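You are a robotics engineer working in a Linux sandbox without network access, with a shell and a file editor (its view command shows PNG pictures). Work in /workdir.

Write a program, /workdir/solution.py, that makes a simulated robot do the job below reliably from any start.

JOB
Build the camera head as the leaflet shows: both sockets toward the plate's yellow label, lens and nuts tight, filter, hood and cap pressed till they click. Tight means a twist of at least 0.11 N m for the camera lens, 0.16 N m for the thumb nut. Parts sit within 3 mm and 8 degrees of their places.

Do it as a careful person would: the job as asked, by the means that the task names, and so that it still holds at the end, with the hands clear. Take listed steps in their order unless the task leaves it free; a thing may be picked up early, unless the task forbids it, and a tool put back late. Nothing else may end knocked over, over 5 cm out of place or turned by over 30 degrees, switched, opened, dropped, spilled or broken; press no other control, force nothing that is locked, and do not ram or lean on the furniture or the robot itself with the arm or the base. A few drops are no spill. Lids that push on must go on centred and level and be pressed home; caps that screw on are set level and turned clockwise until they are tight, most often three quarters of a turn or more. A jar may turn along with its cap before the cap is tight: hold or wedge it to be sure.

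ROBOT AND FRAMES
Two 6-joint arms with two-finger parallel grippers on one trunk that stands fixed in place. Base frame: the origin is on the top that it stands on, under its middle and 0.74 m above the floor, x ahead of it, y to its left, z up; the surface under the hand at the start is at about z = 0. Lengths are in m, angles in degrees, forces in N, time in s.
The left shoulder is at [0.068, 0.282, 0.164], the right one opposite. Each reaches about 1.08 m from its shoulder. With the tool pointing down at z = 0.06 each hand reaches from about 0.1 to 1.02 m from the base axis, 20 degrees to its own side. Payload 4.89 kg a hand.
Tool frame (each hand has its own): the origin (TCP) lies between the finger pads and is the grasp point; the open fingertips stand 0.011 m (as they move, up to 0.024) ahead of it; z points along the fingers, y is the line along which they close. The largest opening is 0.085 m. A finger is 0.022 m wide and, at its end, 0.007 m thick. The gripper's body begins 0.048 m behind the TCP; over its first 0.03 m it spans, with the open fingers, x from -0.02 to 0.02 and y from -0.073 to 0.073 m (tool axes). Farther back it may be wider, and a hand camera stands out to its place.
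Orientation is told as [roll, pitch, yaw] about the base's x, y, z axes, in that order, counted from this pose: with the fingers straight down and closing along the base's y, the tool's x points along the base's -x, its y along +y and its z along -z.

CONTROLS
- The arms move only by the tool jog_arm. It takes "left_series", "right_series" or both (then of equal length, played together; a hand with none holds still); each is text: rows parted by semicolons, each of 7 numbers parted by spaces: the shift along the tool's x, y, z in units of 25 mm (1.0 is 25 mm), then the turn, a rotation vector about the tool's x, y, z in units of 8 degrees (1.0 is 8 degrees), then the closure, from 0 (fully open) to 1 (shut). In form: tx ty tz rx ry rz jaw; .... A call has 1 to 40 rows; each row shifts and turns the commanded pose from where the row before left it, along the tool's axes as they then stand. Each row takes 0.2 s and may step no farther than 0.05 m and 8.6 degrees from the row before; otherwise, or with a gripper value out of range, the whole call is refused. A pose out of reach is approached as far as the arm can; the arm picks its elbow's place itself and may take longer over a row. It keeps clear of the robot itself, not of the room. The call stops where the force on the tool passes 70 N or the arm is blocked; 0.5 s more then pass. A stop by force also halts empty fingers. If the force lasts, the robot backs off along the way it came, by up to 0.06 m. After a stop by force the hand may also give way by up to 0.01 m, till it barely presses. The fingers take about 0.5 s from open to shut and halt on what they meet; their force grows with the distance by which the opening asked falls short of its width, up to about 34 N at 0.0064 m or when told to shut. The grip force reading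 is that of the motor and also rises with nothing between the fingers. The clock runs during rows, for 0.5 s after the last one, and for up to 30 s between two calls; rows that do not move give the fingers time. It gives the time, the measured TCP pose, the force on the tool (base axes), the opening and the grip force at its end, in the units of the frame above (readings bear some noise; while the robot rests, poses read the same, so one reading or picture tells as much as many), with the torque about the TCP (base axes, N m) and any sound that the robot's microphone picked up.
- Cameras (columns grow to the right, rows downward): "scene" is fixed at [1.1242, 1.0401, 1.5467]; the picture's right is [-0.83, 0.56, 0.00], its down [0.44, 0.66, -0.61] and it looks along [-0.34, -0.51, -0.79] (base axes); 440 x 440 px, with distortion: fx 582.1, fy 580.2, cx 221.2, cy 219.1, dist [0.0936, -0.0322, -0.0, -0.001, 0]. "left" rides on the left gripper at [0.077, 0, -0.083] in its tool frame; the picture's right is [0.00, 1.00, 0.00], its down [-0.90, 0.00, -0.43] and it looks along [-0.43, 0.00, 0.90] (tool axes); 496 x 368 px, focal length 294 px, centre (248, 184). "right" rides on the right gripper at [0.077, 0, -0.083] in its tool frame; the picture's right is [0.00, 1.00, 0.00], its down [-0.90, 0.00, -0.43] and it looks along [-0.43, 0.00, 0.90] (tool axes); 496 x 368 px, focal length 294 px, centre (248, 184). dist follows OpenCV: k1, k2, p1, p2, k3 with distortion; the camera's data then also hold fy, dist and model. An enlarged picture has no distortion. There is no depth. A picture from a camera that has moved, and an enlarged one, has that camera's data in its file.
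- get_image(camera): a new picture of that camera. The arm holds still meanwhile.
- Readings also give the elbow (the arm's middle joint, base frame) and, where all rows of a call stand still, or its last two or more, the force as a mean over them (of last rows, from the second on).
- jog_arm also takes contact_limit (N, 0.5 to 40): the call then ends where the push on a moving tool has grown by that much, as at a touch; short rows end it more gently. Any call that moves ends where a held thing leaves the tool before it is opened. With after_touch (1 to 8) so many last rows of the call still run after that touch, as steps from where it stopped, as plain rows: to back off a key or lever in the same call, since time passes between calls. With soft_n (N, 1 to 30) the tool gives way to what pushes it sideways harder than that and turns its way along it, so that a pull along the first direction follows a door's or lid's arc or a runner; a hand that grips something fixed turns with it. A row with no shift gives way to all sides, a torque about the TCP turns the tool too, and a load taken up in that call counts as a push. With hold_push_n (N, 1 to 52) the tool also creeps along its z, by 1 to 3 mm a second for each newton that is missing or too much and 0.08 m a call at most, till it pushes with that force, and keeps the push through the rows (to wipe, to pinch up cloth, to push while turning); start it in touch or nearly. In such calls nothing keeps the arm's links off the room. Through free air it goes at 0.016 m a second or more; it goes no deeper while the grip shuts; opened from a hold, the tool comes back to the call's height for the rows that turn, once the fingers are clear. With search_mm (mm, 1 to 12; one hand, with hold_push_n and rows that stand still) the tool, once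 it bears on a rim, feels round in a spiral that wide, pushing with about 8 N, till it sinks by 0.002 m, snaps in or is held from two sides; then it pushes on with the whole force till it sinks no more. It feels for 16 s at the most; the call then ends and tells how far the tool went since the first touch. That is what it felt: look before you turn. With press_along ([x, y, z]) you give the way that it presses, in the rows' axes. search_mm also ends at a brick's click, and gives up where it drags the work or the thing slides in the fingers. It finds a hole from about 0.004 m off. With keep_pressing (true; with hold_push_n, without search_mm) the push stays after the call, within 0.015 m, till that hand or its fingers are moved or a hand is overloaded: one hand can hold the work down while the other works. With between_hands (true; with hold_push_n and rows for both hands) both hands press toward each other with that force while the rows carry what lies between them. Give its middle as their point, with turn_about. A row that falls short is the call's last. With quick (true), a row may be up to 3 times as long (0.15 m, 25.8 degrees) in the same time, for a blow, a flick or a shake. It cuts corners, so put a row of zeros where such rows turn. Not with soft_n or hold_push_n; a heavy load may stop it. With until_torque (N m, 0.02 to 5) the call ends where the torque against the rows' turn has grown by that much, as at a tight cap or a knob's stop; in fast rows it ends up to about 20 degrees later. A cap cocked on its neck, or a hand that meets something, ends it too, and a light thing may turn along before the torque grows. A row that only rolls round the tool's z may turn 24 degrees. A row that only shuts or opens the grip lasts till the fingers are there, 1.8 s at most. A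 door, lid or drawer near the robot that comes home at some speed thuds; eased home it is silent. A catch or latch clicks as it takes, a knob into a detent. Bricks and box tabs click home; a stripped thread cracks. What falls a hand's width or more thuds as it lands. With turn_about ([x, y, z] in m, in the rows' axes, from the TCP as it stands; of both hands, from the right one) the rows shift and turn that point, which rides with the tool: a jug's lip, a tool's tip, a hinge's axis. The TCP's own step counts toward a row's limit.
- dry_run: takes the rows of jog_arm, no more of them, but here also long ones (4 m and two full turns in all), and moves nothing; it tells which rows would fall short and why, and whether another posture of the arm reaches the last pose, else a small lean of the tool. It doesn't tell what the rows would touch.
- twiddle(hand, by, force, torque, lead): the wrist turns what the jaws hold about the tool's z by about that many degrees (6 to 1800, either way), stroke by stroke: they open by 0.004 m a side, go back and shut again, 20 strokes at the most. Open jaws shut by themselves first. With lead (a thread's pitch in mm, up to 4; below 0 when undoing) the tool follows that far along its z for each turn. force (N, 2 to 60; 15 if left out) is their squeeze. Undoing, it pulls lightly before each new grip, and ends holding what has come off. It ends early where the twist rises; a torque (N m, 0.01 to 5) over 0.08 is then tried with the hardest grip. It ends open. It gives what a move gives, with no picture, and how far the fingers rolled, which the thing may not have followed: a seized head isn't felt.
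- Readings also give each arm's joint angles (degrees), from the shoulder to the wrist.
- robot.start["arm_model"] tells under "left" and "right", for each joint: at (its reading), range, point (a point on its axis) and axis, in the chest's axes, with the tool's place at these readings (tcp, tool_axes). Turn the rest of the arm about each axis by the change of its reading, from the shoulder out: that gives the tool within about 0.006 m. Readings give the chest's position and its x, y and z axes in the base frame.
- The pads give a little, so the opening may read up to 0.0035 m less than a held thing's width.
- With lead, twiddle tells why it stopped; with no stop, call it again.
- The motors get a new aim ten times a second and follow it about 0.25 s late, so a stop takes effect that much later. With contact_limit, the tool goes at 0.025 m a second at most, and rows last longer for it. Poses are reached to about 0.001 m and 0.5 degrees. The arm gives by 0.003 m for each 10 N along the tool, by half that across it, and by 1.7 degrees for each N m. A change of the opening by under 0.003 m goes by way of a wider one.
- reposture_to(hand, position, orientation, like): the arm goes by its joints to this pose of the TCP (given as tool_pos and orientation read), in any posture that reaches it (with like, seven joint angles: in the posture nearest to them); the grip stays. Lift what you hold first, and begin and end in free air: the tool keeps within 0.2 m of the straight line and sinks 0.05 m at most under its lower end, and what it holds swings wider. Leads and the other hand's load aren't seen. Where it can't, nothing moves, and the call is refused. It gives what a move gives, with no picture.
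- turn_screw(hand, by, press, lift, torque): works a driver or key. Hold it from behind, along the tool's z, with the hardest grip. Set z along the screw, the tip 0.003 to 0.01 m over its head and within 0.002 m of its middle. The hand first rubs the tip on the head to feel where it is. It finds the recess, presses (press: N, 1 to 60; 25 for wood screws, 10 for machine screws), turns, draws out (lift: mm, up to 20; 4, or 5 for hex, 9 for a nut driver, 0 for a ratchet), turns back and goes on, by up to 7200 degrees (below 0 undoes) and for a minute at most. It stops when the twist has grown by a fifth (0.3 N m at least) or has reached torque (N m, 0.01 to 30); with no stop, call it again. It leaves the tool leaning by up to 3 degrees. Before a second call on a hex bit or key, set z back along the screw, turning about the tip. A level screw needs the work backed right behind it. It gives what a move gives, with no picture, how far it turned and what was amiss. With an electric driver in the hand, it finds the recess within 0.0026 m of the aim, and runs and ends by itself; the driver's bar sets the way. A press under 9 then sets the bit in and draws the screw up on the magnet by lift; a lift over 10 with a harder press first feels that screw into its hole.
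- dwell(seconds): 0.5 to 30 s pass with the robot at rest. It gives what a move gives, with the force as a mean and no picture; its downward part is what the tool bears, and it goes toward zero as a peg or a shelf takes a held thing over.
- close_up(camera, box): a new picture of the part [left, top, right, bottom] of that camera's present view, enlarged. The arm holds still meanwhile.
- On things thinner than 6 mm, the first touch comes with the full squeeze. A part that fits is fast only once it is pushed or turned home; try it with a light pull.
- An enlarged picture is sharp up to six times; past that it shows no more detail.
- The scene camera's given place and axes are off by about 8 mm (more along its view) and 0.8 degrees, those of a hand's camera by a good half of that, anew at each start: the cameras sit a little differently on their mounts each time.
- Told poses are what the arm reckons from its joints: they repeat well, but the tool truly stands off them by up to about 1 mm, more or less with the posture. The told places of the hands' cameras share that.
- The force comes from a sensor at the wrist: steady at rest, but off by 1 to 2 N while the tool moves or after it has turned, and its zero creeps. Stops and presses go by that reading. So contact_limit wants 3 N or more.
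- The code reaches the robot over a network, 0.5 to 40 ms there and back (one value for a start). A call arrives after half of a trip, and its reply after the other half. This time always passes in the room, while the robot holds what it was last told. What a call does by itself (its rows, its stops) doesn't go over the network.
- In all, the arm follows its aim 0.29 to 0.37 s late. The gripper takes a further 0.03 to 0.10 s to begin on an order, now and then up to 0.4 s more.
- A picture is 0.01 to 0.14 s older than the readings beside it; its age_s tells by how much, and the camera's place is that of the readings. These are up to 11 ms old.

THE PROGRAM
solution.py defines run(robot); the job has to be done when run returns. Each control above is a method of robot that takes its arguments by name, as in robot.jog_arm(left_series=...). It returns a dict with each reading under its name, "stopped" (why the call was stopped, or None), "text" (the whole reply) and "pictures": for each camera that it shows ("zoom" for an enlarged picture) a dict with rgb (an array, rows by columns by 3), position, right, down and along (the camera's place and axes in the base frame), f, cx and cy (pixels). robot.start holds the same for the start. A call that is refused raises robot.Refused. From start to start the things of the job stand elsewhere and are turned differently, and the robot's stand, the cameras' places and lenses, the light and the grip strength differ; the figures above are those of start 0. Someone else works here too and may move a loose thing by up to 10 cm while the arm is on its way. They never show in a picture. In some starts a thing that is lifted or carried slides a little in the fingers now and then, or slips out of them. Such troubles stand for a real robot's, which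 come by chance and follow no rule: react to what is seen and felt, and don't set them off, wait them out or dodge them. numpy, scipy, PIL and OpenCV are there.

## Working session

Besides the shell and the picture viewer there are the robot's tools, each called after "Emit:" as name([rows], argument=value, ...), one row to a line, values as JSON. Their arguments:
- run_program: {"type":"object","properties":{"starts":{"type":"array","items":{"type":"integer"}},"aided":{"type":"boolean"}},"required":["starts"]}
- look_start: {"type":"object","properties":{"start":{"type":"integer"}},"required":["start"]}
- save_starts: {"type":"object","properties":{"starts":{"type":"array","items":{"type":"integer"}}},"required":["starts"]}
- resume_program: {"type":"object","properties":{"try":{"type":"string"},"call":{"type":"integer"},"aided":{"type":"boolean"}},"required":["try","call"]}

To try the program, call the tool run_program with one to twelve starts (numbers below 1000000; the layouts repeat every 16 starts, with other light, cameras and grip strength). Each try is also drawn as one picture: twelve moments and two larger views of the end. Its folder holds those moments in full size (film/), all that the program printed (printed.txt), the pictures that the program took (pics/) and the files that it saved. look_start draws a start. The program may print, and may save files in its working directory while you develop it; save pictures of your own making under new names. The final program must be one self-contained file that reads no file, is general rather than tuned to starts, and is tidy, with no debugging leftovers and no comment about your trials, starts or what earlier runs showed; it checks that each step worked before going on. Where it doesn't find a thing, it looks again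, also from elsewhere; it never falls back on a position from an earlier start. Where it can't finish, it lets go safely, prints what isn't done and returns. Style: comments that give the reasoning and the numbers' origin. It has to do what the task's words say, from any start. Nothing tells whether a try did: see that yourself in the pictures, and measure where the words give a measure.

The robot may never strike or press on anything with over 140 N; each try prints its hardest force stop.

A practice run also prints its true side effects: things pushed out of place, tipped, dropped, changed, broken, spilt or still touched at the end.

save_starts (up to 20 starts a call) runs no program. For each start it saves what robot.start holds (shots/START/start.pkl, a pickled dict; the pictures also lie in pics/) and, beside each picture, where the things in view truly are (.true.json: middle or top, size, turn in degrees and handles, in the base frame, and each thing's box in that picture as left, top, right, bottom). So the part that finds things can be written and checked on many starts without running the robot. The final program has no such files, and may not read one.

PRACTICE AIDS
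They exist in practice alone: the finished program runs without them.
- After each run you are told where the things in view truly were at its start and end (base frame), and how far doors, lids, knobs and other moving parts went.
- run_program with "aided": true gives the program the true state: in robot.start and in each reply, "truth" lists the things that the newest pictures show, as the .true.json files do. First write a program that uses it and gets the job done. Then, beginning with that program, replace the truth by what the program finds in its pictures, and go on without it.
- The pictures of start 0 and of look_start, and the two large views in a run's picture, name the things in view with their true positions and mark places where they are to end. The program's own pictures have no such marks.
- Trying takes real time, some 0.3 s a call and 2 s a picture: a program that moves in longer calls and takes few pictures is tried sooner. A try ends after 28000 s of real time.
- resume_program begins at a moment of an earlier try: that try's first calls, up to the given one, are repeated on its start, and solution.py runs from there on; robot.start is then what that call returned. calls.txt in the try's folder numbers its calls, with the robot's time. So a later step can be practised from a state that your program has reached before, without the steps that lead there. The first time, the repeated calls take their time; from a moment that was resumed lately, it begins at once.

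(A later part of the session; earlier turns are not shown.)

```bash
cd /workdir && wc -l src/*.py dev/dbg.py && cat src/f_job.py
```

```text
  307 src/a_vision.py
  136 src/b_parts.py
  119 src/c_hand.py
   49 src/d_cal.py
   61 src/e_grip.py
  417 src/f_job.py
   25 dev/dbg.py
 1114 total


# ---------------------------------------------------------------- the job

SURE = 0.6                # quality of a sighting: true parts reach 0.7 or more, look-alikes about 0.5
TOUCH = 5.0               # N: clear of the sensor's 2 N, and half of what pushes a part through the fingers
PITCH = 1.0               # mm a turn, of both threads
TRAVEL = 0.2              # m: at this height the empty fingers pass 30 mm over the finished head
# The leaflet stands between the robot and the parts; the hands keep ahead of it where they can.
LEAFLET = [(270, y, 20, 300) for y in range(-150, 401, 25)]


class Setback(Exception):
    """A step went wrong in a way that another try may mend."""


@dataclass(eq=False)
class Thing:
    part: Part
    pose: Pose = None     # None while its place is unknown
    fitted: bool = False


class Job:
    def __init__(self, robot):
        readings = dict(robot.start)
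        self.left, self.right = Hand(robot, "left", readings), Hand(robot, "right", readings)
        self.plate = Thing(PLATE)
        self.things = [Thing(part) for part, _ in STEPS]
        self.done = 0
        self.load = self.held = self.carrier = None      # the thing in a hand, its pose there, that hand

    # ------------------------------------------------------------ getting about

    def other(self, hand):
        return self.right if hand is self.left else self.left

    def posts(self, but=None):
        """All that stands on the table, as upright cylinders (x, y, radius, top; mm)."""
        plate = self.plate.pose
        posts = [(*plate(at)[:2] / MM, radius, top) for places, radius, top in
                 (([MIDDLE], 80, 14), (CUPS, 12, 32), (STUDS, 3, 131)) for at in places]
        posts += [(*t.pose.p[:2] / MM, t.part.radius, t.pose.p[2] / MM + t.part.height)
                  for t in self.things if t.pose is not None and t is not but and t is not self.load]
        return np.array(posts + LEAFLET)

    def travel(self, hand, goal, jaw=None):
        """Up, across and down; a load's foot passes 20 mm over the studs and the hood."""
        level = TRAVEL
        if hand is self.carrier:
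            level = max(131, self.load.part.entry) * MM + 0.02 + self.held.p[2]
        here = hand.pose
        path = [pose.shifted(UP * max(0, level - pose.p[2])) for pose in (here, goal)]
        stopped = hand.move(*path, goal, step=0.03, jaw=jaw)
        self.check_load()
        if stopped:
            raise Setback(f"the {hand.side} arm was stopped: {stopped}")

    def park(self, hand):
        """Out of the other arm's way, where the camera overlooks this hand's half of the mat and the plate."""
        rest = vantage(0.49, 0.1 + 0.33 * hand.sign, 0.5)
        if np.linalg.norm(hand.pose.p - rest.p) > 0.01:
            self.travel(hand, rest, jaw=0)

    def use(self, hand):
        self.park(self.other(hand))
        return hand

    def check_load(self):
        if self.load and self.carrier.opening < self.load.part.width - 4:
            thing = self.load
            thing.pose = self.load = self.held = self.carrier = None
            raise Setback(f"the {thing.part.name} slipped out of the fingers")

    # ------------------------------------------------------------ finding things

    def is_free(self, part, place):
        return all(np.linalg.norm((t.pose.p - place)[:2]) / MM > 0.7 * t.part.radius + part.radius
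                   for t in [self.plate, *self.things] if t.pose is not None and t is not self.load)

    def spot(self, hand, things):
        """Seeks those of the things whose place is unknown in a wide picture, and proves each in a close one."""
        view = hand.look()
        for part in sorted({t.part for t in things}, key=lambda part: -part.radius):
            lost = [t for t in things if t.part is part and t.pose is None]
            under = view.camera.p * [1, 1, 0] + part.stand * MM * UP
            around = np.array([(part.radius + 25) * MM * heading(a) for a in range(0, 360, 10)])
            tries = len(lost) + 3
            for score, place in search(view, part.zones, under, (0.25, 0.4), max(1, part.radius / 25) * MM) if lost else []:
                if not lost or not tries or score < 0.55:
                    break
                if self.is_free(part, place) and view.sample("mat", place * [1, 1, 0] + around).mean() > 0.35:
                    tries -= 1
                    pose, quality = sight(hand.look_at(part, upright(place), 40), part, place, 0.015)
                    log("spot", part.name, score, pose, quality)
                    if quality > SURE:
                        lost.pop(0).pose = pose

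    def find(self, thing):
        """Looks from place after place until the thing is found."""
        for x, aside, z in ((0.49, 0.33, 0.5), (0.42, 0.15, 0.42), (0.58, 0.3, 0.4), (0.4, 0.42, 0.42)):
            for hand in (self.right, self.left):
                if thing.pose is not None:
                    return
                self.travel(self.use(hand), vantage(x, 0.1 + aside * hand.sign, z), jaw=0)
                self.spot(hand, [thing])
        if thing.pose is None:
            raise Setback(f"the {thing.part.name} is nowhere to be seen")

    def prepare(self):
        for hand in (self.left, self.right):
            for _ in range(3):
                self.find(self.plate)
                self.travel(self.use(hand), tool(self.plate.pose.p + [0, 0.07 * hand.sign, TRAVEL]), jaw=0)
                self.plate.pose = calibrate(hand, self.plate.pose)
                if self.plate.pose is not None:
                    break
            else:
                raise Setback(f"the {hand.side} camera's pictures do not agree on the plate")
        for hand in (self.right, self.left):
            self.park(hand)
            self.spot(hand, self.things)

    def view_plate(self, hand):
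        """Measures the plate from beside the label, where no fitted part hides it."""
        plate = self.plate.pose
        yaw = plate.yaw - 90 * hand.sign
        self.travel(hand, tool(plate([0.06, 0, TRAVEL + 0.02]), yaw), jaw=0)
        view = hand.look_at(PLATE, plate, 10)
        pose, share = settle(view, PLATE, plate, 4.5)
        log("plate", pose, share)
        if share < 0.4:
            self.plate.pose = None
            raise Setback("the plate is not where it was")
        self.move_plate(upright(pose.p * [1, 1, 0], pose.yaw))

    def move_plate(self, pose):
        change = pose @ self.plate.pose.inv()
        for thing in [self.plate] + [t for t in self.things if t.fitted]:
            thing.pose = change @ thing.pose

    def watch_plate(self, hand):
        """The resting hand checks that nobody has moved the plate while `hand` was on its way."""
        view = self.other(hand).look_at(PLATE, self.plate.pose, 10)
        pose, share = settle(view, PLATE, self.plate.pose)
        log("watch", pose, share)
        if share < 0.25 or np.linalg.norm(pose.p - self.plate.pose.p) > 3 * MM:
            raise Setback("the plate is not where it was")

    # ------------------------------------------------------------ picking up and putting down

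    def ease(self, hand, pose, opening, posts):
        """How good a tool pose is: clearance counts up to 12 mm, then the shorter turn of the wrist."""
        if abs(hand.wrist(pose)) > WRIST_END - 5:
            return -np.inf
        return min(12, clearance(pose, opening, posts)) - abs(hand.wrist(pose) - hand.wrist(hand.pose)) / 200

    def seats(self, part, spot):
        """The poses in which a part may sit: any turn if it is round, else as its symmetry allows."""
        return [self.plate.pose @ upright(spot + part.seat * MM * UP, yaw)
                for yaw in np.arange(0, 360, part.period if part.marks else 5)]

    def fetch(self, thing, spot):
        part = thing.part
        hand = self.use(self.left if thing.pose.p[1] > self.plate.pose.p[1] else self.right)
        opening, posts = part.width + GAP, self.posts(but=thing)

        def merit(grip):
            ease = self.ease(hand, thing.pose @ grip, opening, posts)
            if part.marks:      # its turn in the fingers decides how the hand must stand over the plate
                ease += max(self.ease(hand, seat @ grip, opening, posts) for seat in self.seats(part, spot))
            return ease

        grip = max(grips(part), key=merit)
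        log("fetch", part.name, thing.pose, "yaw", tool_yaw(thing.pose @ grip), "clear", clearance(thing.pose @ grip, opening, posts))
        self.travel(hand, (thing.pose @ grip).shifted(0.06 * UP), jaw=closure(opening))
        view, known, thing.pose = hand.look_at(part, thing.pose), thing.pose, None
        pose, quality = sight(view, part, known.p, 0.01, known.yaw)
        log("sight", pose, quality)
        if quality < SURE:
            raise Setback(f"the {part.name} is not where it was")
        goal = pose @ grip
        hand.move(goal.shifted((part.height - part.tips + 12) * MM * UP), step=0.02)
        if hand.move(goal, step=0.004, contact_limit=TOUCH):
            raise Setback(f"the fingers met something over the {part.name}")
        hand.still(2, jaw=SHUT)
        pose, share = settle(hand.look_at(part, pose), part, pose)
        log("gripped", pose, share)
        if abs(hand.opening - part.width) > 3 or share < 0.3:
            hand.still(jaw=closure(opening))
            raise Setback(f"the {part.name} did not come between the fingers")
        thing.pose = pose
        self.load, self.held, self.carrier = thing, hand.pose.inv() @ pose, hand
        return hand

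    def look_at_load(self):
        self.check_load()
        held = measure_hold(self.carrier, self.load.part, self.held)
        if held is None:
            raise Setback(f"the {self.load.part.name} lies askew in the fingers")
        self.held = held

    def foot(self):
        """The height of the load's foot, in mm."""
        return (self.carrier.pose @ self.held).p[2] / MM

    def let_go(self):
        # Inside the ring light there is room for only 5 mm before the finger meets the filter.
        hand, part = self.carrier, self.load.part
        self.load = self.held = self.carrier = None
        hand.still(jaw=closure(part.width + (4 if part.by_wall else GAP)))

    def rise(self, hand):
        hand.move(hand.pose.shifted(max(0.02, TRAVEL - hand.pose.p[2]) * UP), step=0.02)

    def put_back(self):
        """Sets the load down level where it came from."""
        hand, thing = self.carrier, self.load
        yaw = thing.pose.yaw if thing.part.marks else (hand.pose @ self.held).yaw
        goal = upright(thing.pose.p, yaw) @ self.held.inv()
        self.travel(hand, goal.shifted(0.02 * UP))
        hand.move(goal.shifted(-0.005 * UP), step=0.002, contact_limit=TOUCH)
        self.let_go()
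        self.rise(hand)

    # ------------------------------------------------------------ fitting

    def hover(self, hand, goal):
        """Comes to a pose from above. The joints stick by about 1 mm, so a miss is mended by coming again."""
        for _ in range(3):
            hand.move(goal, step=0.004)
            if np.linalg.norm((hand.pose.p - goal.p)[:2]) < 0.6 * MM:
                break
            hand.move(goal.shifted(6 * MM * UP), step=0.004)
        else:
            hand.move(goal, step=0.004)

    def insert(self, hand, spot):
        """Brings the load onto its seat, or onto the start of its thread or catch. Returns the seat."""
        part = self.load.part
        posts = self.posts()
        posts = posts[np.linalg.norm(posts[:, :2] - self.plate.pose(spot)[:2] / MM, axis=1) > 5]

        def merit(seat):
            pose = seat @ self.held.inv()
            if part.torque:     # the first stroke must be long enough to catch the thread
                return -abs(hand.wrist(pose) - (WRIST_END - 15))
            return self.ease(hand, pose, part.width + GAP, posts)

        seat = max(self.seats(part, spot), key=merit)
        log("insert", part.name, seat, "yaw", tool_yaw(seat @ self.held.inv()), "merit", merit(seat))

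        def over(foot, aside=MIDDLE):
            return (seat @ self.held.inv()).shifted((foot - part.seat) * MM * UP + aside)

        self.travel(hand, over(max(131, part.entry) + 20))
        self.watch_plate(hand)
        hand.move(over(part.entry + 18), step=0.02)
        # Should it land on the rim, it tries the aim once more and then six places 1.2 mm round it.
        for aside in [MIDDLE, MIDDLE] + [1.2 * MM * heading(a) for a in (0, 180, 60, 240, 120, 300)]:
            self.look_at_load()
            self.hover(hand, over(part.entry + 5, aside))
            if self.lower(hand, over, aside):
                return seat
            hand.move(over(part.entry + 12), step=0.006)
        raise Setback(f"the {part.name} does not go onto its seat")

    def lower(self, hand, over, aside):
        part = self.load.part
        hand.heard = ""
        past_rim = max(part.seat - 2, part.entry - 8)
        stopped = hand.move(over(past_rim, aside), step=0.002, contact_limit=TOUCH)
        self.check_load()
        log("lower", self.foot())
        if part.torque:
            self.look_at_load()
            return self.foot() < part.entry + 2
        if part.rim:
            if "snap" not in hand.heard:
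                hand.move(over(part.seat - 4, aside), step=0.002, contact_limit=9)
            self.check_load()
            log("pressed", self.foot(), hand.heard)
            return "snap" in hand.heard or self.foot() < min(part.entry - 3, part.seat + 4.5)
        # Once past the rim the seat guides it; the hand yields to a sideways push by the arm's 0.15 mm a newton.
        for _ in range(4):
            if stopped:
                if self.foot() > part.seat + 1.5:
                    self.look_at_load()
                if self.foot() < part.seat + 1.5:
                    return True
                if self.foot() > part.entry - 2:
                    return False
                aside = aside + 0.15 * MM * hand.read("ft_force") * [1, 1, 0]
            if self.foot() > part.seat + 12:
                stopped = hand.move(over(part.seat + 6, aside), step=0.005, contact_limit=TOUCH + 2)
                if stopped:
                    continue
            stopped = hand.move(over(part.seat - 2, aside), step=0.002, contact_limit=TOUCH + 2) or "at the end"
            self.check_load()
            log("lowered", self.foot())
        return self.foot() < min(part.seat + 6, part.entry - 2)

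    def roll(self, degrees, jaw, lead=PITCH):
        """Rows that turn the tool clockwise about its own axis and follow the thread."""
        n = int(abs(degrees) / 23) + 1
        return [[0, 0, lead * degrees / 360 / n / 25, 0, 0, degrees / n / 8, jaw]] * n

    def screw(self, hand, seat):
        """Runs the load down with long strokes of the wrist and lets twiddle pull it tight."""
        part = self.load.part
        start, foot, loose = hand.pose, min(self.foot(), part.entry), closure(part.width + GAP)
        # The first stroke goes round the part's own axis, however it lies in the fingers, and presses 2 N.
        stroke = hand.wrist(start) + WRIST_END - 10
        axis = Pose(seat.p)
        hand.move(*[(axis @ upright(MIDDLE, -a) @ axis.inv() @ start).shifted(-(0.6 + PITCH * a / 360) * MM * UP)
                    for a in np.linspace(0, stroke, int(stroke / 7.8) + 2)[1:]])
        self.check_load()
        foot -= PITCH * stroke / 360
        caught = hand.move(hand.pose.shifted(3.5 * MM * UP), step=0.001, contact_limit=4)
        log("caught", caught, foot)
        if not caught:
            raise Setback(f"the {part.name} did not catch its thread")
        self.let_go()
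        stroke = 2 * (WRIST_END - 10)
        while True:
            place = seat.p + (foot - part.seat + part.tips + tip_ahead(part.width)) * MM * UP
            hand.jog(self.roll(hand.wrist(hand.pose) - stroke / 2, loose, 0))
            hand.move(tool(place, hand.azimuth(place) + stroke / 2))
            if foot - PITCH * stroke / 360 < part.seat + 0.6:
                break
            hand.jog([[0] * 6 + [SHUT]] + self.roll(stroke, SHUT) + [[0] * 6 + [loose]])
            foot -= PITCH * stroke / 360
        for _ in range(3):
            # A quarter more than asked allows for the sensor.
            stopped = hand.call("twiddle", hand=hand.side, by=900, force=20, torque=1.3 * part.torque, lead=PITCH)["stopped"]
            hand.jaw = closure(hand.opening)
            if stopped:
                break
        if "torque asked" not in (stopped or ""):
            raise Setback(f"the {part.name} did not come tight: {stopped}")

    def press(self, hand, part, seat):
        """Presses on the part's rim with both fingertips until it clicks."""
        top = seat.p + (part.height + tip_ahead(part.rim)) * MM * UP
        pose = tool(top, tool_yaw(hand.pose))
        hand.move(pose.shifted(0.02 * UP), step=0.02)
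        hand.still(jaw=closure(part.rim))
        hand.move(pose.shifted(0.008 * UP), step=0.006)
        for force in (12, 25, 38):
            hand.move(pose.shifted(-(1 + 0.3 * force) * MM * UP), step=0.002, contact_limit=force)
            log("press", force, (hand.pose.p - top) / MM, hand.heard)
            if "snap" in hand.heard:
                return
        raise Setback(f"the {part.name} did not click")

    def inspect(self, hand, thing, seat):
        """Checks by sight that the thing sits at its seat."""
        part = thing.part
        within = self.plate.pose.inv() @ seat
        self.view_plate(hand)
        seat = self.plate.pose @ within
        view = hand.look_at(part, seat)
        poses = [seat.shifted(z * MM * UP) for z in span(-3, 20, 0.5)]
        guess = poses[scan(view, part.outline, poses, 0.5).argmax()]
        pose, share = fit_pose([view], part.outline, guess, (0.4, 0.4, 2, 0.3, 0.3, 2 if part.marks else 0.01), (1, 0.5, 0.4))
        log("inspect", part.name, (pose.p - seat.p) / MM, wrap(pose.yaw - seat.yaw), share)
        if share < 0.3 or np.linalg.norm(pose.p - seat.p) > 2.5 * MM:
            thing.pose = pose if share > 0.3 else None
            raise Setback(f"the {part.name} does not sit in its place")
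        thing.pose, thing.fitted = seat, True

    def fit(self, thing, spot):
        part = thing.part
        self.find(thing)
        hand = self.fetch(thing, spot)
        seat = self.insert(hand, spot)
        if part.torque:
            self.screw(hand, seat)
        else:
            self.let_go()
        if part.rim and "snap" not in hand.heard:
            self.press(hand, part, seat)
        self.rise(hand)
        self.inspect(hand, thing, seat)

    def recover(self):
        if self.load:
            self.put_back()
        for hand in (self.left, self.right):
            self.park(hand)
        if self.plate.pose is None:
            self.find(self.plate)

    def build(self):
        self.prepare()
        for thing, (part, spot) in zip(self.things, STEPS):
            for tries_left in range(3, -1, -1):
                try:
                    self.fit(thing, spot)
                    break
                except Setback as setback:
                    log("SETBACK", setback)
                    print(f"Step {self.done + 1}: {setback}.")
                    if not tries_left:
                        raise
                    self.recover()
            self.done += 1


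def run(robot):
    job = Job(robot)
    try:
        job.build()
        print("The camera head is built.")
    except Setback as setback:
        print(f"Gave up: {setback}. Not fitted: {', '.join(part.name for part, _ in STEPS[job.done:])}.")
    job.recover()
```

```bash
cd /workdir && cat src/b_parts.py src/c_hand.py
```

```text
# ---------------------------------------------------------------- the parts
# Sizes are in mm, measured in the hand cameras' pictures and by touch. A part's frame has its
# origin in the middle of its foot and x toward its socket; the plate's x points at the label.

STUDS = [63 * MM * heading(a) for a in (60, 180, 300)]
CUPS = [63 * MM * heading(a) for a in (120, 240)]
WALL = 42.05 * MM         # where flat 22 mm pads centre on the wall (radii 33 and 53) of the two rings

LABEL = rectangle(53.1, 71.15, -27, 27, 14.1, YELLOW)
RIM = circle(79.9, 13, OFF_MAT, n=72)
NEST = np.vstack([rectangle(*box, 22, BRIGHT) for box in (
    (-27.5, -23.8, -22.5, 22.5), (-22.5, 22.5, 23.8, 27.5), (-22.5, 22.5, -27.5, -23.8),
    (23.8, 27.5, 8.9, 22.5), (23.8, 27.5, -22.5, -8.9))])


def lugs(radius, z, colour):
    return [circle(radius, z, colour, at=stud[:2] / MM, n=20) for stud in STUDS]


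@dataclass(eq=False)
class Part:
    name: str
    height: float
    radius: float         # of its footprint
    zones: list           # see search()
    edges: list
    wall: tuple = None    # radius, from, to and colour of a cylinder whose contour is fitted too
    marks: list = None    # see search_yaw(); only where its turn matters
    period: float = 360   # of its symmetry, in degrees
    stand: float = 0      # the height that it waits on
    width: float = 0      # between the fingers
    tips: float = 0       # the fingertips' height over its foot when it is held
    entry: float = 0      # its foot's height where it first can meet its seat
    seat: float = 0       # its foot's height in the finished head
    torque: float = 0     # N m, if it is screwed on
    rim: float = None     # the opening at which the fingertips bear on its top, if it clicks on

    def outline(self, eye):
        return np.vstack(self.edges + ([flanks(*self.wall, eye)] if self.wall else []))

    @property
    def by_wall(self):
        """Too wide for the fingers, and so held by its wall."""
        return 2 * self.radius > 85


PLATE = Part(
    "plate", 14, 80, [(14, 68, 78, "-mat"), (14, 30, 50, "pale"), (14, 70, 78, "pale"), (0, 84, 92, "mat")],
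    [LABEL, RIM], marks=[(62, y, 14, 6, "yellow") for y in (-21, -10, 0, 10, 21)])
CAMERA = Part(
    "camera", 48, 31, [(42, 19, 22, "blue"), (48, 14, 17, "-mat"), (48, 0, 12, "-blue"), (42, 32, 36, "-blue")],
    [rectangle(-21.4, 21.4, -21.4, 21.4, 41.8, BLUE), circle(17.45, 47.6, -BLUE), circle(13.7, 48, ANY)],
    marks=[(x, y, 42, 2.5, "blue") for x in (-18, 18) for y in (-18, 18)] + [(30, 0, 16, 4, "-mat")],
    width=44, tips=22, entry=22, seat=14)
LENS = Part(
    "lens", 45, 18,
    [(45, 13.5, 17, "black"), (45, 0, 12, "-mat"), (45, 0, 12, "-red"), (45, 0, 12, "-black"), (42, 20, 24, "-black")],
    [circle(15.45, 44.2, DARK, FAR), circle(12.5, 45.2, BLUE), circle(17.6, 27.3, DARK, NEAR),
     circle(16.85, 22.5, BRIGHT, NEAR)],
    width=36, tips=28, entry=62, seat=58, torque=0.11)
FILTER = Part(
    "filter", 16, 19.5, [(11, 17, 19, "red"), (16, 14, 16, "dark"), (16, 0, 12, "-mat"), (11, 21.5, 25, "-red")],
    [circle(19.4, 0, RED, NEAR), circle(16.6, 15, DARK, FAR), circle(16.85, 11.1, -RED, NEAR),
     circle(13.7, 15.6, RED, NEAR)],
    width=39, tips=2.5, entry=103, seat=98, rim=24)
LASER = Part(
    "laser", 46, 7.5, [(46, 0, 2.5, "red"), (46, 4.5, 7, "dark"), (46, 4.5, 9, "-red")],
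    [circle(3.1, 46.1, RED, n=32), circle(7, 0.2, YELLOW, NEAR, n=32), circle(6.9, 45.6, DARK, FAR, n=32),
     circle(7.15, 34, -YELLOW, NEAR, n=32)], wall=(7, 2, 32, YELLOW),
    width=15, tips=30, entry=32, seat=14)
TUBE = Part(
    "spacer", 83, 8, [(83, 0, 7.5, "black"), (83, 9.5, 13, "-black"), (0, 10, 16, "-black")],
    [circle(7.9, 82.7, ANY, FAR, n=32), circle(7.55, 82.8, BRIGHT, NEAR, n=32), circle(4.42, 83, DARK, n=32),
     circle(8, 0.1, ANY, NEAR, n=32)], wall=(8, 2, 60, ANY),
    stand=8, width=16, tips=62, entry=131, seat=14)
RING = Part(
    "ring light", 18, 73, [(18, 37, 49, "white"), (18, 50.5, 53, "dark"), (18, 0, 25, "-white"), (18, 33, 35, "dark")],
    [circle(49.9, 18.3, BRIGHT, n=60), circle(35.7, 18.3, DARK), *lugs(4.6, 18.2, DARK), *lugs(9.5, 18, ANY),
     line((56, -11.75, 17.4), (73.3, -11.75, 17.4), ANY, 6), line((73.3, -11.75, 17.4), (73.3, 11.75, 17.4), ANY, 8),
     line((73.3, 11.75, 17.4), (56, 11.75, 17.4), ANY, 6)],
    marks=[(*(s[:2] / MM), 18, 7, "black") for s in STUDS] + [(65, y, 17, 5, "black") for y in (-6, 6)],
    width=21, tips=11, entry=131, seat=97)
DIFFUSER = Part(
    "diffuser", 9, 73,
    [(9, 34, 52, "white"), (9, 0, 29, "mat"), (9, 55, 60, "-white"), (9, 49, 52, "white"), (9, 34, 36, "white"),
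     (9, 55, 60, "-black")],
    [circle(52.9, 8.5, BRIGHT, n=60), circle(32.75, 8.3, DARK), *lugs(3.55, 8.4, DARK), *lugs(9.45, 9, BRIGHT)],
    marks=[(*(s[:2] / MM), 9, 8, "white") for s in STUDS], period=120,
    width=21, tips=1.5, entry=131, seat=115)
NUT = Part(
    "nut", 14, 12.5, [(14, 5, 11, "pale"), (14, 0, 2.5, "dark"), (14, 14, 18, "mat")],
    [circle(11.55, 14, ANY), circle(3.75, 14, ANY, n=24)],
    width=25, tips=2.5, entry=131, seat=124, torque=0.16)
HOOD = Part(
    "hood", 32, 21.5,
    [(32, 18, 21, "black"), (32, 0, 15, "dark"), (32, 0, 15, "-blue"), (32, 23, 27, "-black"), (32, 18, 21, "grey")],
    [circle(21.5, 31, DARK, FAR), circle(21.5, 0.2, ANY, NEAR), circle(17.5, 32, DARK), circle(21.5, 31, BRIGHT, NEAR)],
    width=43, tips=18, entry=114, seat=110, rim=32)
CAP = Part(
    "cap", 12, 25.5, [(12, 0, 23, "red"), (12, 0, 23, "-dark"), (12, 20, 24, "red"), (12, 27, 31, "-red")],
    [circle(25.45, 11, RED, FAR, n=60), circle(25.45, 0.1, RED, NEAR, n=60), circle(25.4, 11, BRIGHT, NEAR, n=60)],
    width=51, tips=2, entry=142, seat=132, rim=24)

# The leaflet's steps: each part with its place on the plate.
MIDDLE = np.zeros(3)
STEPS = ([(CAMERA, MIDDLE), (LENS, MIDDLE), (FILTER, MIDDLE)] + [(LASER, cup) for cup in CUPS]
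         + [(TUBE, stud) for stud in STUDS] + [(RING, MIDDLE), (DIFFUSER, MIDDLE)]
         + [(NUT, stud) for stud in STUDS] + [(HOOD, MIDDLE), (CAP, MIDDLE)])


def grid(*axes):
    return np.stack(np.meshgrid(*axes, indexing="ij"), -1).reshape(-1, len(axes))


def span(low, high, step):
    return np.arange(low, high + step / 2, step)


def settle(view, part, guess, half=3.0):
    """Fits an upright part within `half` mm of a guess, at the guess's height: (pose, share of its outline)."""
    poses = [guess.shifted([x * MM, y * MM, 0]) for x, y in grid(*[span(-half, half, 0.75)] * 2)]
    guess = poses[scan(view, part.outline, poses, 0.5).argmax()]
    spread = (2, 2, 0.1, 0.05, 0.05, 5 if part.marks else 0.01)
    return fit_pose([view], part.outline, guess, spread, (3, 1.5, 0.7, 0.5) if part.marks else (1, 0.5, 0.4))


def sight(view, part, near, half, yaw=None):
    """The best fit of a part that stands near a point: (pose, quality from 0 to 1)."""
    best = None, 0.0
    for score, place in search(view, part.zones, near, half, max(0.5, part.radius / 40) * MM)[:2]:
        turned = yaw if yaw is not None else search_yaw(view, part.marks, place, part.period) if part.marks else 0
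        pose, share = settle(view, part, upright(place, turned))
        best = max(best, (pose, np.sqrt(score * share)), key=lambda found: found[1])
    return best


# ---------------------------------------------------------------- the hands

FINGERS_DOWN = np.diag([-1.0, 1.0, -1.0])
_LEAN = np.radians(25.5)                  # the hand camera's told place and axes in the tool frame
HAND_CAMERA = Pose([0.077, 0, -0.083], [[0, -np.cos(_LEAN), -np.sin(_LEAN)], [1, 0, 0],
                                        [0, -np.sin(_LEAN), np.cos(_LEAN)]])
WRIST_END = 172.0                         # degrees either way; the joint itself ends at 175
SHUT = 1.0


def tool(p, yaw=0.0):
    """A tool pose with the fingers straight down."""
    return Pose(p, spin(yaw) @ FINGERS_DOWN)


def tool_yaw(pose):
    return Pose(R=pose.R @ FINGERS_DOWN).yaw


def closure(opening):
    """The jaw value for an opening in mm."""
    return float(np.clip(1 - opening / 85, 0, 1))


def tip_ahead(opening):
    """How far (mm) the fingertips stand ahead of the TCP: each finger swings on a 57 mm link."""
    return np.sqrt(57.15 ** 2 - (opening / 2 - 5.4) ** 2) - 32.6


class Hand:
    def __init__(self, robot, side, readings):
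        self.robot, self.side, self.readings = robot, side, readings
        self.sign = 1 if side == "left" else -1
        self.jaw = closure(self.opening)
        self.mount = Pose()
        self.offsets = []
        self.gains = np.ones(3)
        self.heard = ""
        self.focal, self.size = 294.0, np.array([496, 368])

    def read(self, name):
        return np.array(self.readings[f"{self.side}_{name}"], float)

    def call(self, control, **arguments):
        reply = getattr(self.robot, control)(**arguments)
        self.readings.update(reply)
        self.heard += "".join(line for line in reply["text"].splitlines() if line.startswith("heard"))
        return reply

    @property
    def pose(self):
        """The tool's pose in the frame of the pictures, from which the readings stand off by up to 1 mm."""
        R = Rotation.from_euler("xyz", self.read("orientation"), degrees=True).as_matrix()
        return Pose(self.read("tool_pos") + (np.median(self.offsets[-9:], 0) if self.offsets else 0), R @ FINGERS_DOWN)

    @property
    def opening(self):
        return float(self.read("opening")) / MM

    def azimuth(self, p):
        """The heading of the arm's plane with the TCP at p; the wrist lies 0.134 m beside that plane."""
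        dx, dy = p[0] - 0.06, p[1] - 0.42 * self.sign
        return np.degrees(np.arctan2(dy, dx) + self.sign * np.arcsin(min(1, 0.134 / np.hypot(dx, dy))))

    def wrist(self, pose):
        """The last joint's angle at a pose, counter-clockwise from above."""
        return wrap(tool_yaw(pose) - self.azimuth(pose.p))

    def rows(self, start, goal, step, jaw):
        """Rows along the straight line, turning the way that the wrist's range allows."""
        roll = tool_yaw(goal) - tool_yaw(start)
        needed = self.wrist(goal) + self.azimuth(goal.p) - self.wrist(start) - self.azimuth(start.p)
        roll += 360 * round((needed - roll) / 360)
        lean = Rotation.from_matrix(start.R.T @ spin(-roll) @ goal.R).as_rotvec()
        n = int(max(np.linalg.norm(goal.p - start.p) / step, np.hypot(roll, np.degrees(np.linalg.norm(lean))) / 8)) + 1
        poses = [Pose(start.p + (goal.p - start.p) * t, spin(roll * t) @ start.R @ turn(lean * t))
                 for t in np.linspace(0, 1, n + 1)]
        steps = [a.inv() @ b for a, b in zip(poses, poses[1:])]
        return [[*(d.p / 0.025), *(Rotation.from_matrix(d.R).as_rotvec(degrees=True) / 8), jaw] for d in steps]

    def jog(self, rows, **options):
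        """Plays rows; returns why they were stopped, or None."""
        for first in range(0, len(rows), 40):
            some = rows[first:first + 40]
            text = ";".join(" ".join(f"{v:.5f}" for v in row) for row in some)
            stopped = self.call("jog_arm", **{f"{self.side}_series": text}, **options)["stopped"]
            self.jaw = some[-1][6]
            if stopped:
                return stopped

    def move(self, *goals, step=0.04, jaw=None, **options):
        """Goes through the goals in straight lines."""
        path, jaw = [self.pose, *goals], self.jaw if jaw is None else jaw
        return self.jog([row for a, b in zip(path, path[1:]) for row in self.rows(a, b, step, jaw)], **options)

    def still(self, n=1, jaw=None, **options):
        return self.jog([[0] * 6 + [self.jaw if jaw is None else jaw]] * n, **options)

    def look(self, at=None, size=None):
        """A picture from this hand; with `at`, enlarged to show about `size` (mm) round that point."""
        if at is None:
            picture = self.call("get_image", camera=self.side)["pictures"][self.side]
            self.focal, self.size = picture["f"], np.array(picture["rgb"].shape[1::-1])
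        else:
            d = (self.pose @ HAND_CAMERA @ self.mount).inv()(at)
            half = self.size / 2 / np.clip(self.size[1] * np.linalg.norm(d) / (self.focal * size * MM), 1.05, 6)
            middle = np.clip(self.size / 2 + self.focal * d[:2] / d[2], half, self.size - half)
            box = [int(round(v)) for v in (*(middle - half), *(middle + half))]
            picture = self.call("close_up", camera=self.side, box=box)["pictures"]["zoom"]
        gains = mat_balance(picture["rgb"])
        self.gains = self.gains if gains is None else gains
        view = View(picture, self.gains, self.mount)
        self.offsets.append((view.told @ HAND_CAMERA.inv()).p - self.read("tool_pos"))
        return view

    def look_at(self, part, pose, margin=22):
        return self.look(pose(UP * 0.6 * part.height * MM), 2 * part.radius + part.height / 2 + margin)
```

```bash
cd /workdir && cat src/a_vision.py
```

```text
from dataclasses import dataclass

import cv2
import numpy as np
from scipy.ndimage import gaussian_filter1d
from scipy.optimize import least_squares
from scipy.spatial.transform import Rotation

MM = 1e-3
UP = np.array([0.0, 0.0, 1.0])


# ---------------------------------------------------------------- poses

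def turn(vector):
    return Rotation.from_rotvec(vector).as_matrix()


def spin(degrees):
    return turn(UP * np.radians(degrees))


def wrap(degrees, period=360.0):
    return (degrees + period / 2) % period - period / 2


def heading(degrees):
    return np.array([np.cos(np.radians(degrees)), np.sin(np.radians(degrees)), 0.0])


class Pose:
    """A rigid frame: origin p (m) and axes as the columns of R."""

    def __init__(self, p=(0, 0, 0), R=np.eye(3)):
        self.p, self.R = np.array(p, float), np.array(R, float)

    def __matmul__(self, other):
        return Pose(self(other.p), self.R @ other.R)

    def __call__(self, points):
        return np.asarray(points, float) @ self.R.T + self.p

    def inv(self):
        return Pose(-self.p @ self.R, self.R.T)

    def shifted(self, by):
        return Pose(self.p + by, self.R)

    def nudged(self, x):
        """Shifted by x[:3] and turned about its own origin by x[3:6], both in the outer axes."""
        return Pose(self.p + x[:3], turn(x[3:6]) @ self.R)

    @property
    def yaw(self):
        return np.degrees(np.arctan2(self.R[1, 0], self.R[0, 0]))

    @property
    def tilt(self):
        return np.degrees(np.arccos(min(1.0, self.R[2, 2])))


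def upright(p, yaw=0.0):
    return Pose(p, spin(yaw))


# ---------------------------------------------------------------- pictures

# Colour differences that an edge shows from its inner to its outer side.
BRIGHT = np.array([1, 1, 1]) / 3
DARK = -BRIGHT
YELLOW = np.array([0.5, 0.5, -1.0])
RED = np.array([1.0, -0.5, -0.5])
BLUE = np.array([-0.3, -0.7, 1.0])
OFF_MAT = np.array([1.0, -1.3, 0.3])      # blind to grey, so shadows and glints count little
ANY = np.zeros(3)
MAT_COLOUR = np.array([88.0, 138.0, 110.0])   # the mat under neutral light; pictures are balanced to it


def ramp(value, low, high):
    return np.clip((value - low) / (high - low), 0, 1)


def mat_balance(rgb):
    """Gains that give the green mat its usual colour, or None where little of it shows."""
    pixels = rgb[::3, ::3].reshape(-1, 3).astype(float)
    r, g, b = pixels.T
    green = (g > 1.2 * r) & (g > b) & (g > 40)
    return MAT_COLOUR / np.median(pixels[green], axis=0) if green.mean() > 0.15 else None


class View:
    """One picture with its camera. `mount` is the camera's true pose in its told frame."""

    def __init__(self, picture, gains, mount=Pose()):
        self.image = (picture["rgb"] * gains).astype(np.float32)
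        u, _, vt = np.linalg.svd(np.column_stack([picture[k] for k in ("right", "down", "along")]))
        self.told = Pose(picture["position"], u @ vt)
        self.camera = self.told @ mount
        self.f = picture["f"]
        self.centre = np.array([picture["cx"], picture["cy"]]) - 0.5   # told from the picture's corner
        self._classes = None

    def pixels(self, points, camera=None):
        camera = camera or self.camera
        d = (points - camera.p) @ camera.R
        return self.centre + self.f * d[..., :2] / np.maximum(d[..., 2:], 1e-3)

    def inside(self, uv, margin=3):
        height, width = self.image.shape[:2]
        return (uv > margin).all(-1) & (uv < [width - 1 - margin, height - 1 - margin]).all(-1)

    def classes(self, name):
        """How well each pixel fits a colour class, 0 to 1; a leading '-' asks for the opposite."""
        if self._classes is None:
            r, g, b = cv2.split(cv2.GaussianBlur(self.image, (0, 0), 0.6))
            light = (r + g + b) / 3
            green = (g - r) / (g + r + 20)        # 0.2 on the mat, 0 on grey things
            blue = ramp((b - g) / (b + g + 20), 0.06, 0.15)
            warm = ramp(-green, 0.08, 0.2)
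            yellow = ramp((np.minimum(r, g) - b) / (light + 20), 0.2, 0.4) * (1 - warm)
            mat = ramp(green, 0.07, 0.14) * (1 - blue)
            grey = (1 - mat) * (1 - warm) * (1 - blue) * (1 - yellow)
            self._classes = {
                "mat": mat, "blue": blue, "red": warm, "grey": grey,
                "yellow": yellow * ramp(light, 90, 120),
                "dark": ramp(-light, -105, -80),
                "black": ramp(-light, -115, -90) * (1 - warm) * (1 - ramp(green, 0.1, 0.18)),
                "pale": grey * ramp(light, 45, 75),
                "white": (1 - mat) * (1 - warm) * (1 - blue) * ramp(light, 125, 160),
            }
        return 1 - self._classes[name[1:]] if name[0] == "-" else self._classes[name]

    def sample(self, name, points):
        """The class's value at points of the room; 0 where they lie outside the picture."""
        uv = self.pixels(points).astype(np.float32).reshape(-1, points.shape[-2], 2)
        values = cv2.remap(self.classes(name), uv[..., 0], uv[..., 1], cv2.INTER_LINEAR)
        return values.reshape(points.shape[:-1])


def search(view, zones, centre, half, cell):
    """Places near `centre` where an upright part shows its rings of colour: [(score, point)], best first.

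    Each zone (z, inner radius, outer radius, class; mm) is read in the level plane at its own
    height, which undoes the perspective. The score is the geometric mean over the zones.
    """
    rim = int(max(zone[2] for zone in zones) * MM / cell) + 1
    nx, ny = (np.broadcast_to(half, 2) / cell).astype(int) + rim
    gx, gy = np.meshgrid(np.arange(-nx, nx + 1) * cell, np.arange(-ny, ny + 1) * cell, indexing="ij")
    radius = np.hypot(*np.mgrid[-rim:rim + 1, -rim:rim + 1]) * cell / MM
    score = 1.0
    for z, inner, outer, name in zones:
        plane = np.dstack([gx, gy, np.full_like(gx, z * MM)]) + centre
        ring = ((radius >= inner) & (radius <= outer)).astype(np.float32)
        mean = cv2.filter2D(view.sample(name, plane), -1, ring / ring.sum(), borderType=cv2.BORDER_CONSTANT)
        score = score * np.maximum(mean, 0)
    score = score[rim:-rim, rim:-rim] ** (1 / len(zones))
    gx, gy = gx[rim:-rim, rim:-rim], gy[rim:-rim, rim:-rim]
    found = []
    while len(found) < 20 and score.max() > 0.3:
        i = np.unravel_index(score.argmax(), score.shape)
        found.append((float(score[i]), centre + [gx[i], gy[i], 0]))
        score[np.hypot(gx - gx[i], gy - gy[i]) < rim * cell] = 0
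    return found


def search_yaw(view, marks, place, period=360):
    """The turn of an upright part at which its marks (x, y, z, radius, class; mm) show best."""
    yaws = np.arange(-period / 2, period / 2, 1.0)
    turns = np.array([spin(a) for a in yaws])
    pattern = np.array([[0, 0, 0]] + [r * heading(a) for r in (0.5, 1) for a in range(0, 360, 45)])
    score = 0
    for x, y, z, radius, name in marks:
        points = ([x, y, z] + radius * pattern) * MM
        score = score + view.sample(name, np.einsum("aij,nj->ani", turns, points) + place).mean(1)
    return yaws[gaussian_filter1d(score, 1.5, mode="wrap").argmax()]


# ---------------------------------------------------------------- fitting outlines
# An outline is an array of edge points: place (3), tangent (3; the inner side lies to its left),
# the normal of the face that must look at the camera (3), and the colour difference (3).
NEAR, FAR = 1, -1


def edge_points(places, tangents, faces, colour):
    n = len(places)
    return np.hstack([places * MM] + [np.broadcast_to(a, (n, 3)) for a in (tangents, faces, colour)])


def circle(radius, z, colour, half=0, at=(0, 0), n=48):
    """A level circle (mm); `half` keeps only the side NEAR to the camera or FAR from it."""
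    out = np.array([heading(a) for a in (np.arange(n) + 0.5) * 360 / n])
    return edge_points(radius * out + [at[0], at[1], z], np.cross(UP, out), half * out if half else UP, colour)


def line(a, b, colour, n, face=UP):
    a, b = np.array(a, float), np.array(b, float)
    return edge_points(a + (b - a) * np.linspace(0.12, 0.88, n)[:, None], (b - a) / np.linalg.norm(b - a),
                       face, colour)


def rectangle(x0, x1, y0, y1, z, colour, pitch=3.5):
    corners = np.array([[x0, y0, z], [x1, y0, z], [x1, y1, z], [x0, y1, z], [x0, y0, z]], float)
    return np.vstack([line(a, b, colour, max(2, int(np.linalg.norm(b - a) / pitch)))
                      for a, b in zip(corners, corners[1:])])


def flanks(radius, z0, z1, colour, eye, at=(0, 0), n=16):
    """The two contour lines of an upright cylinder (mm) as seen from `eye` (m, in the part's frame)."""
    dx, dy = eye[:2] / MM - at
    if np.hypot(dx, dy) < 2 * radius:
        return np.zeros((0, 12))
    toward, apart = np.degrees(np.arctan2(dy, dx)), np.degrees(np.arccos(radius / np.hypot(dx, dy)))
    lines = []
    for sign, ends in ((1, (z0, z1)), (-1, (z1, z0))):
        foot = radius * heading(toward + sign * apart) + [at[0], at[1], 0]
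        lines.append(line(foot + UP * ends[0], foot + UP * ends[1], colour, n, heading(toward)))
    return np.vstack(lines)


def find_edges(view, camera, pose, outline, reach):
    """Looks across each outline point, `reach` pixels either way, for the edge that belongs to it."""
    places = pose(outline[:, :3])
    uv = view.pixels(places, camera)
    along = view.pixels(places + 0.1 * MM * outline[:, 3:6] @ pose.R.T, camera) - uv
    along /= np.linalg.norm(along, axis=1, keepdims=True) + 1e-12
    inward = np.column_stack([along[:, 1], -along[:, 0]])
    steps = np.arange(-reach - 2, reach + 2.01, 0.5)
    profile = 0
    for k in (-1, 0, 1):
        at = (uv[:, None] + steps[:, None] * inward[:, None] + k * along[:, None]).astype(np.float32)
        profile = profile + cv2.remap(view.image, at[..., 0], at[..., 1], cv2.INTER_LINEAR,
                                      borderMode=cv2.BORDER_REPLICATE) / 3
    slope = 2 * gaussian_filter1d(profile, 1.4, axis=1, order=1)
    colour = outline[:, 9:]
    rise = np.where(colour.any(1)[:, None], (slope * colour[:, None]).sum(2), np.linalg.norm(slope, axis=2) / 2)
    peak = np.zeros(rise.shape, bool)
    peak[:, 4:-4] = (rise[:, 4:-4] >= rise[:, 5:-3]) & (rise[:, 4:-4] > rise[:, 3:-5])
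    best = np.clip((rise * peak * np.exp(-0.5 * (steps / (0.8 * reach)) ** 2)).argmax(1), 1, len(steps) - 2)
    rows = np.arange(len(best))
    a, b, c = rise[rows, best - 1], rise[rows, best], rise[rows, best + 1]
    offset = steps[best] + 0.5 * np.clip(0.5 * (a - c) / (a - 2 * b + c - 1e-9), -1, 1)
    expected = view.inside(uv) & (((camera.p - places) * (outline[:, 6:9] @ pose.R.T)).sum(1) > 0)
    # 2.5 grey levels a pixel stands clear of the grain once three profiles are averaged.
    return uv + offset[:, None] * inward, inward, expected, expected & peak[rows, best] & (b > 2.5)


def fit_edges(views, outline, unpack, spread, reaches):
    """Robust Gauss-Newton fit of an outline to the edges in some views.

    unpack(x, view) gives the part's pose and the camera's for the unknowns x; `spread` is how far
    each of them may be from zero. The search narrows through `reaches` (mm at the part).
    Returns x and the share of the expected points that lie on an edge.
    """
    spread = np.asarray(spread, float)
    x = np.zeros(len(spread))
    for reach in reaches:
        seen, expected = [], 0
        for view in views:
            pose, camera = unpack(x, view)
            points = outline(pose.inv()(camera.p))
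            scale = view.f * MM / np.linalg.norm(pose(points[:, :3].mean(0)) - camera.p)
            pixels = max(2.0, reach * scale)
            uv, inward, shown, ok = find_edges(view, camera, pose, points, pixels)
            seen.append((view, points[ok, :3], uv[ok], inward[ok], max(0.4, pixels / 5), max(0.9, 0.25 * scale)))
            expected += shown.sum()

        def misses(y):
            out = []
            for view, places, uv, inward, _, _ in seen:
                pose, camera = unpack(y, view)
                out.append(((view.pixels(pose(places), camera) - uv) * inward).sum(1))
            return np.concatenate(out)

        soft, close = (np.concatenate([np.full(len(s[1]), s[k]) for s in seen]) for k in (4, 5))
        for _ in range(4):
            r = misses(x)
            J = np.column_stack([(misses(x + 1e-6 * e) - r) / 1e-6 for e in np.eye(len(x))])
            # Neighbouring points share their errors, so each counts as good to twice `soft` only.
            w = 1 / (1 + (r / soft) ** 2) / (2 * soft) ** 2
            x = x - np.linalg.solve(J.T * w @ J + np.diag(spread ** -2), J.T * w @ r + x / spread ** 2)
    return x, (np.abs(misses(x)) < close).sum() / max(expected, 20)


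def fit_pose(views, outline, guess, spread, reaches=(2.0, 1.0, 0.5, 0.4)):
    """The pose near `guess` that fits best; `spread` in mm and degrees along the base's axes."""
    spread = np.concatenate([np.multiply(spread[:3], MM), np.radians(spread[3:])])
    x, share = fit_edges(views, outline, lambda x, view: (guess.nudged(x), view.camera), spread, reaches)
    return guess.nudged(x), share


def scan(view, outline, poses, blur):
    """How well an outline lies on edges, 0 to 1, at each of many like poses; `blur` (mm) suits their spacing."""
    middle = poses[len(poses) // 2]
    points = outline(middle.inv()(view.camera.p))
    points = points[((view.camera.p - middle(points[:, :3])) * (points[:, 6:9] @ middle.R.T)).sum(1) > 0]
    R, p = np.array([pose.R for pose in poses]), np.array([pose.p for pose in poses])
    places = points[:, :3] @ R.transpose(0, 2, 1) + p[:, None]
    uv = view.pixels(places)
    along = view.pixels(places + 0.1 * MM * points[:, 3:6] @ R.transpose(0, 2, 1)) - uv
    sigma = max(0.8, blur * MM * view.f / np.linalg.norm(middle.p - view.camera.p))
    inward = 1.5 * sigma * along[..., ::-1] * [1, -1] / (np.linalg.norm(along, axis=2, keepdims=True) + 1e-12)
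    image = cv2.GaussianBlur(view.image, (0, 0), sigma)
    inner, outer = (cv2.remap(image, at.astype(np.float32), None, cv2.INTER_LINEAR, borderMode=cv2.BORDER_REPLICATE)
                    for at in (uv + inward, uv - inward))
    step, colour = inner - outer, points[:, 9:]
    rise = np.where(colour.any(1), np.maximum((step * colour).sum(2), 0), np.linalg.norm(step, axis=2) / 2)
    return (rise / (rise + 25) * view.inside(uv)).mean(1)
```

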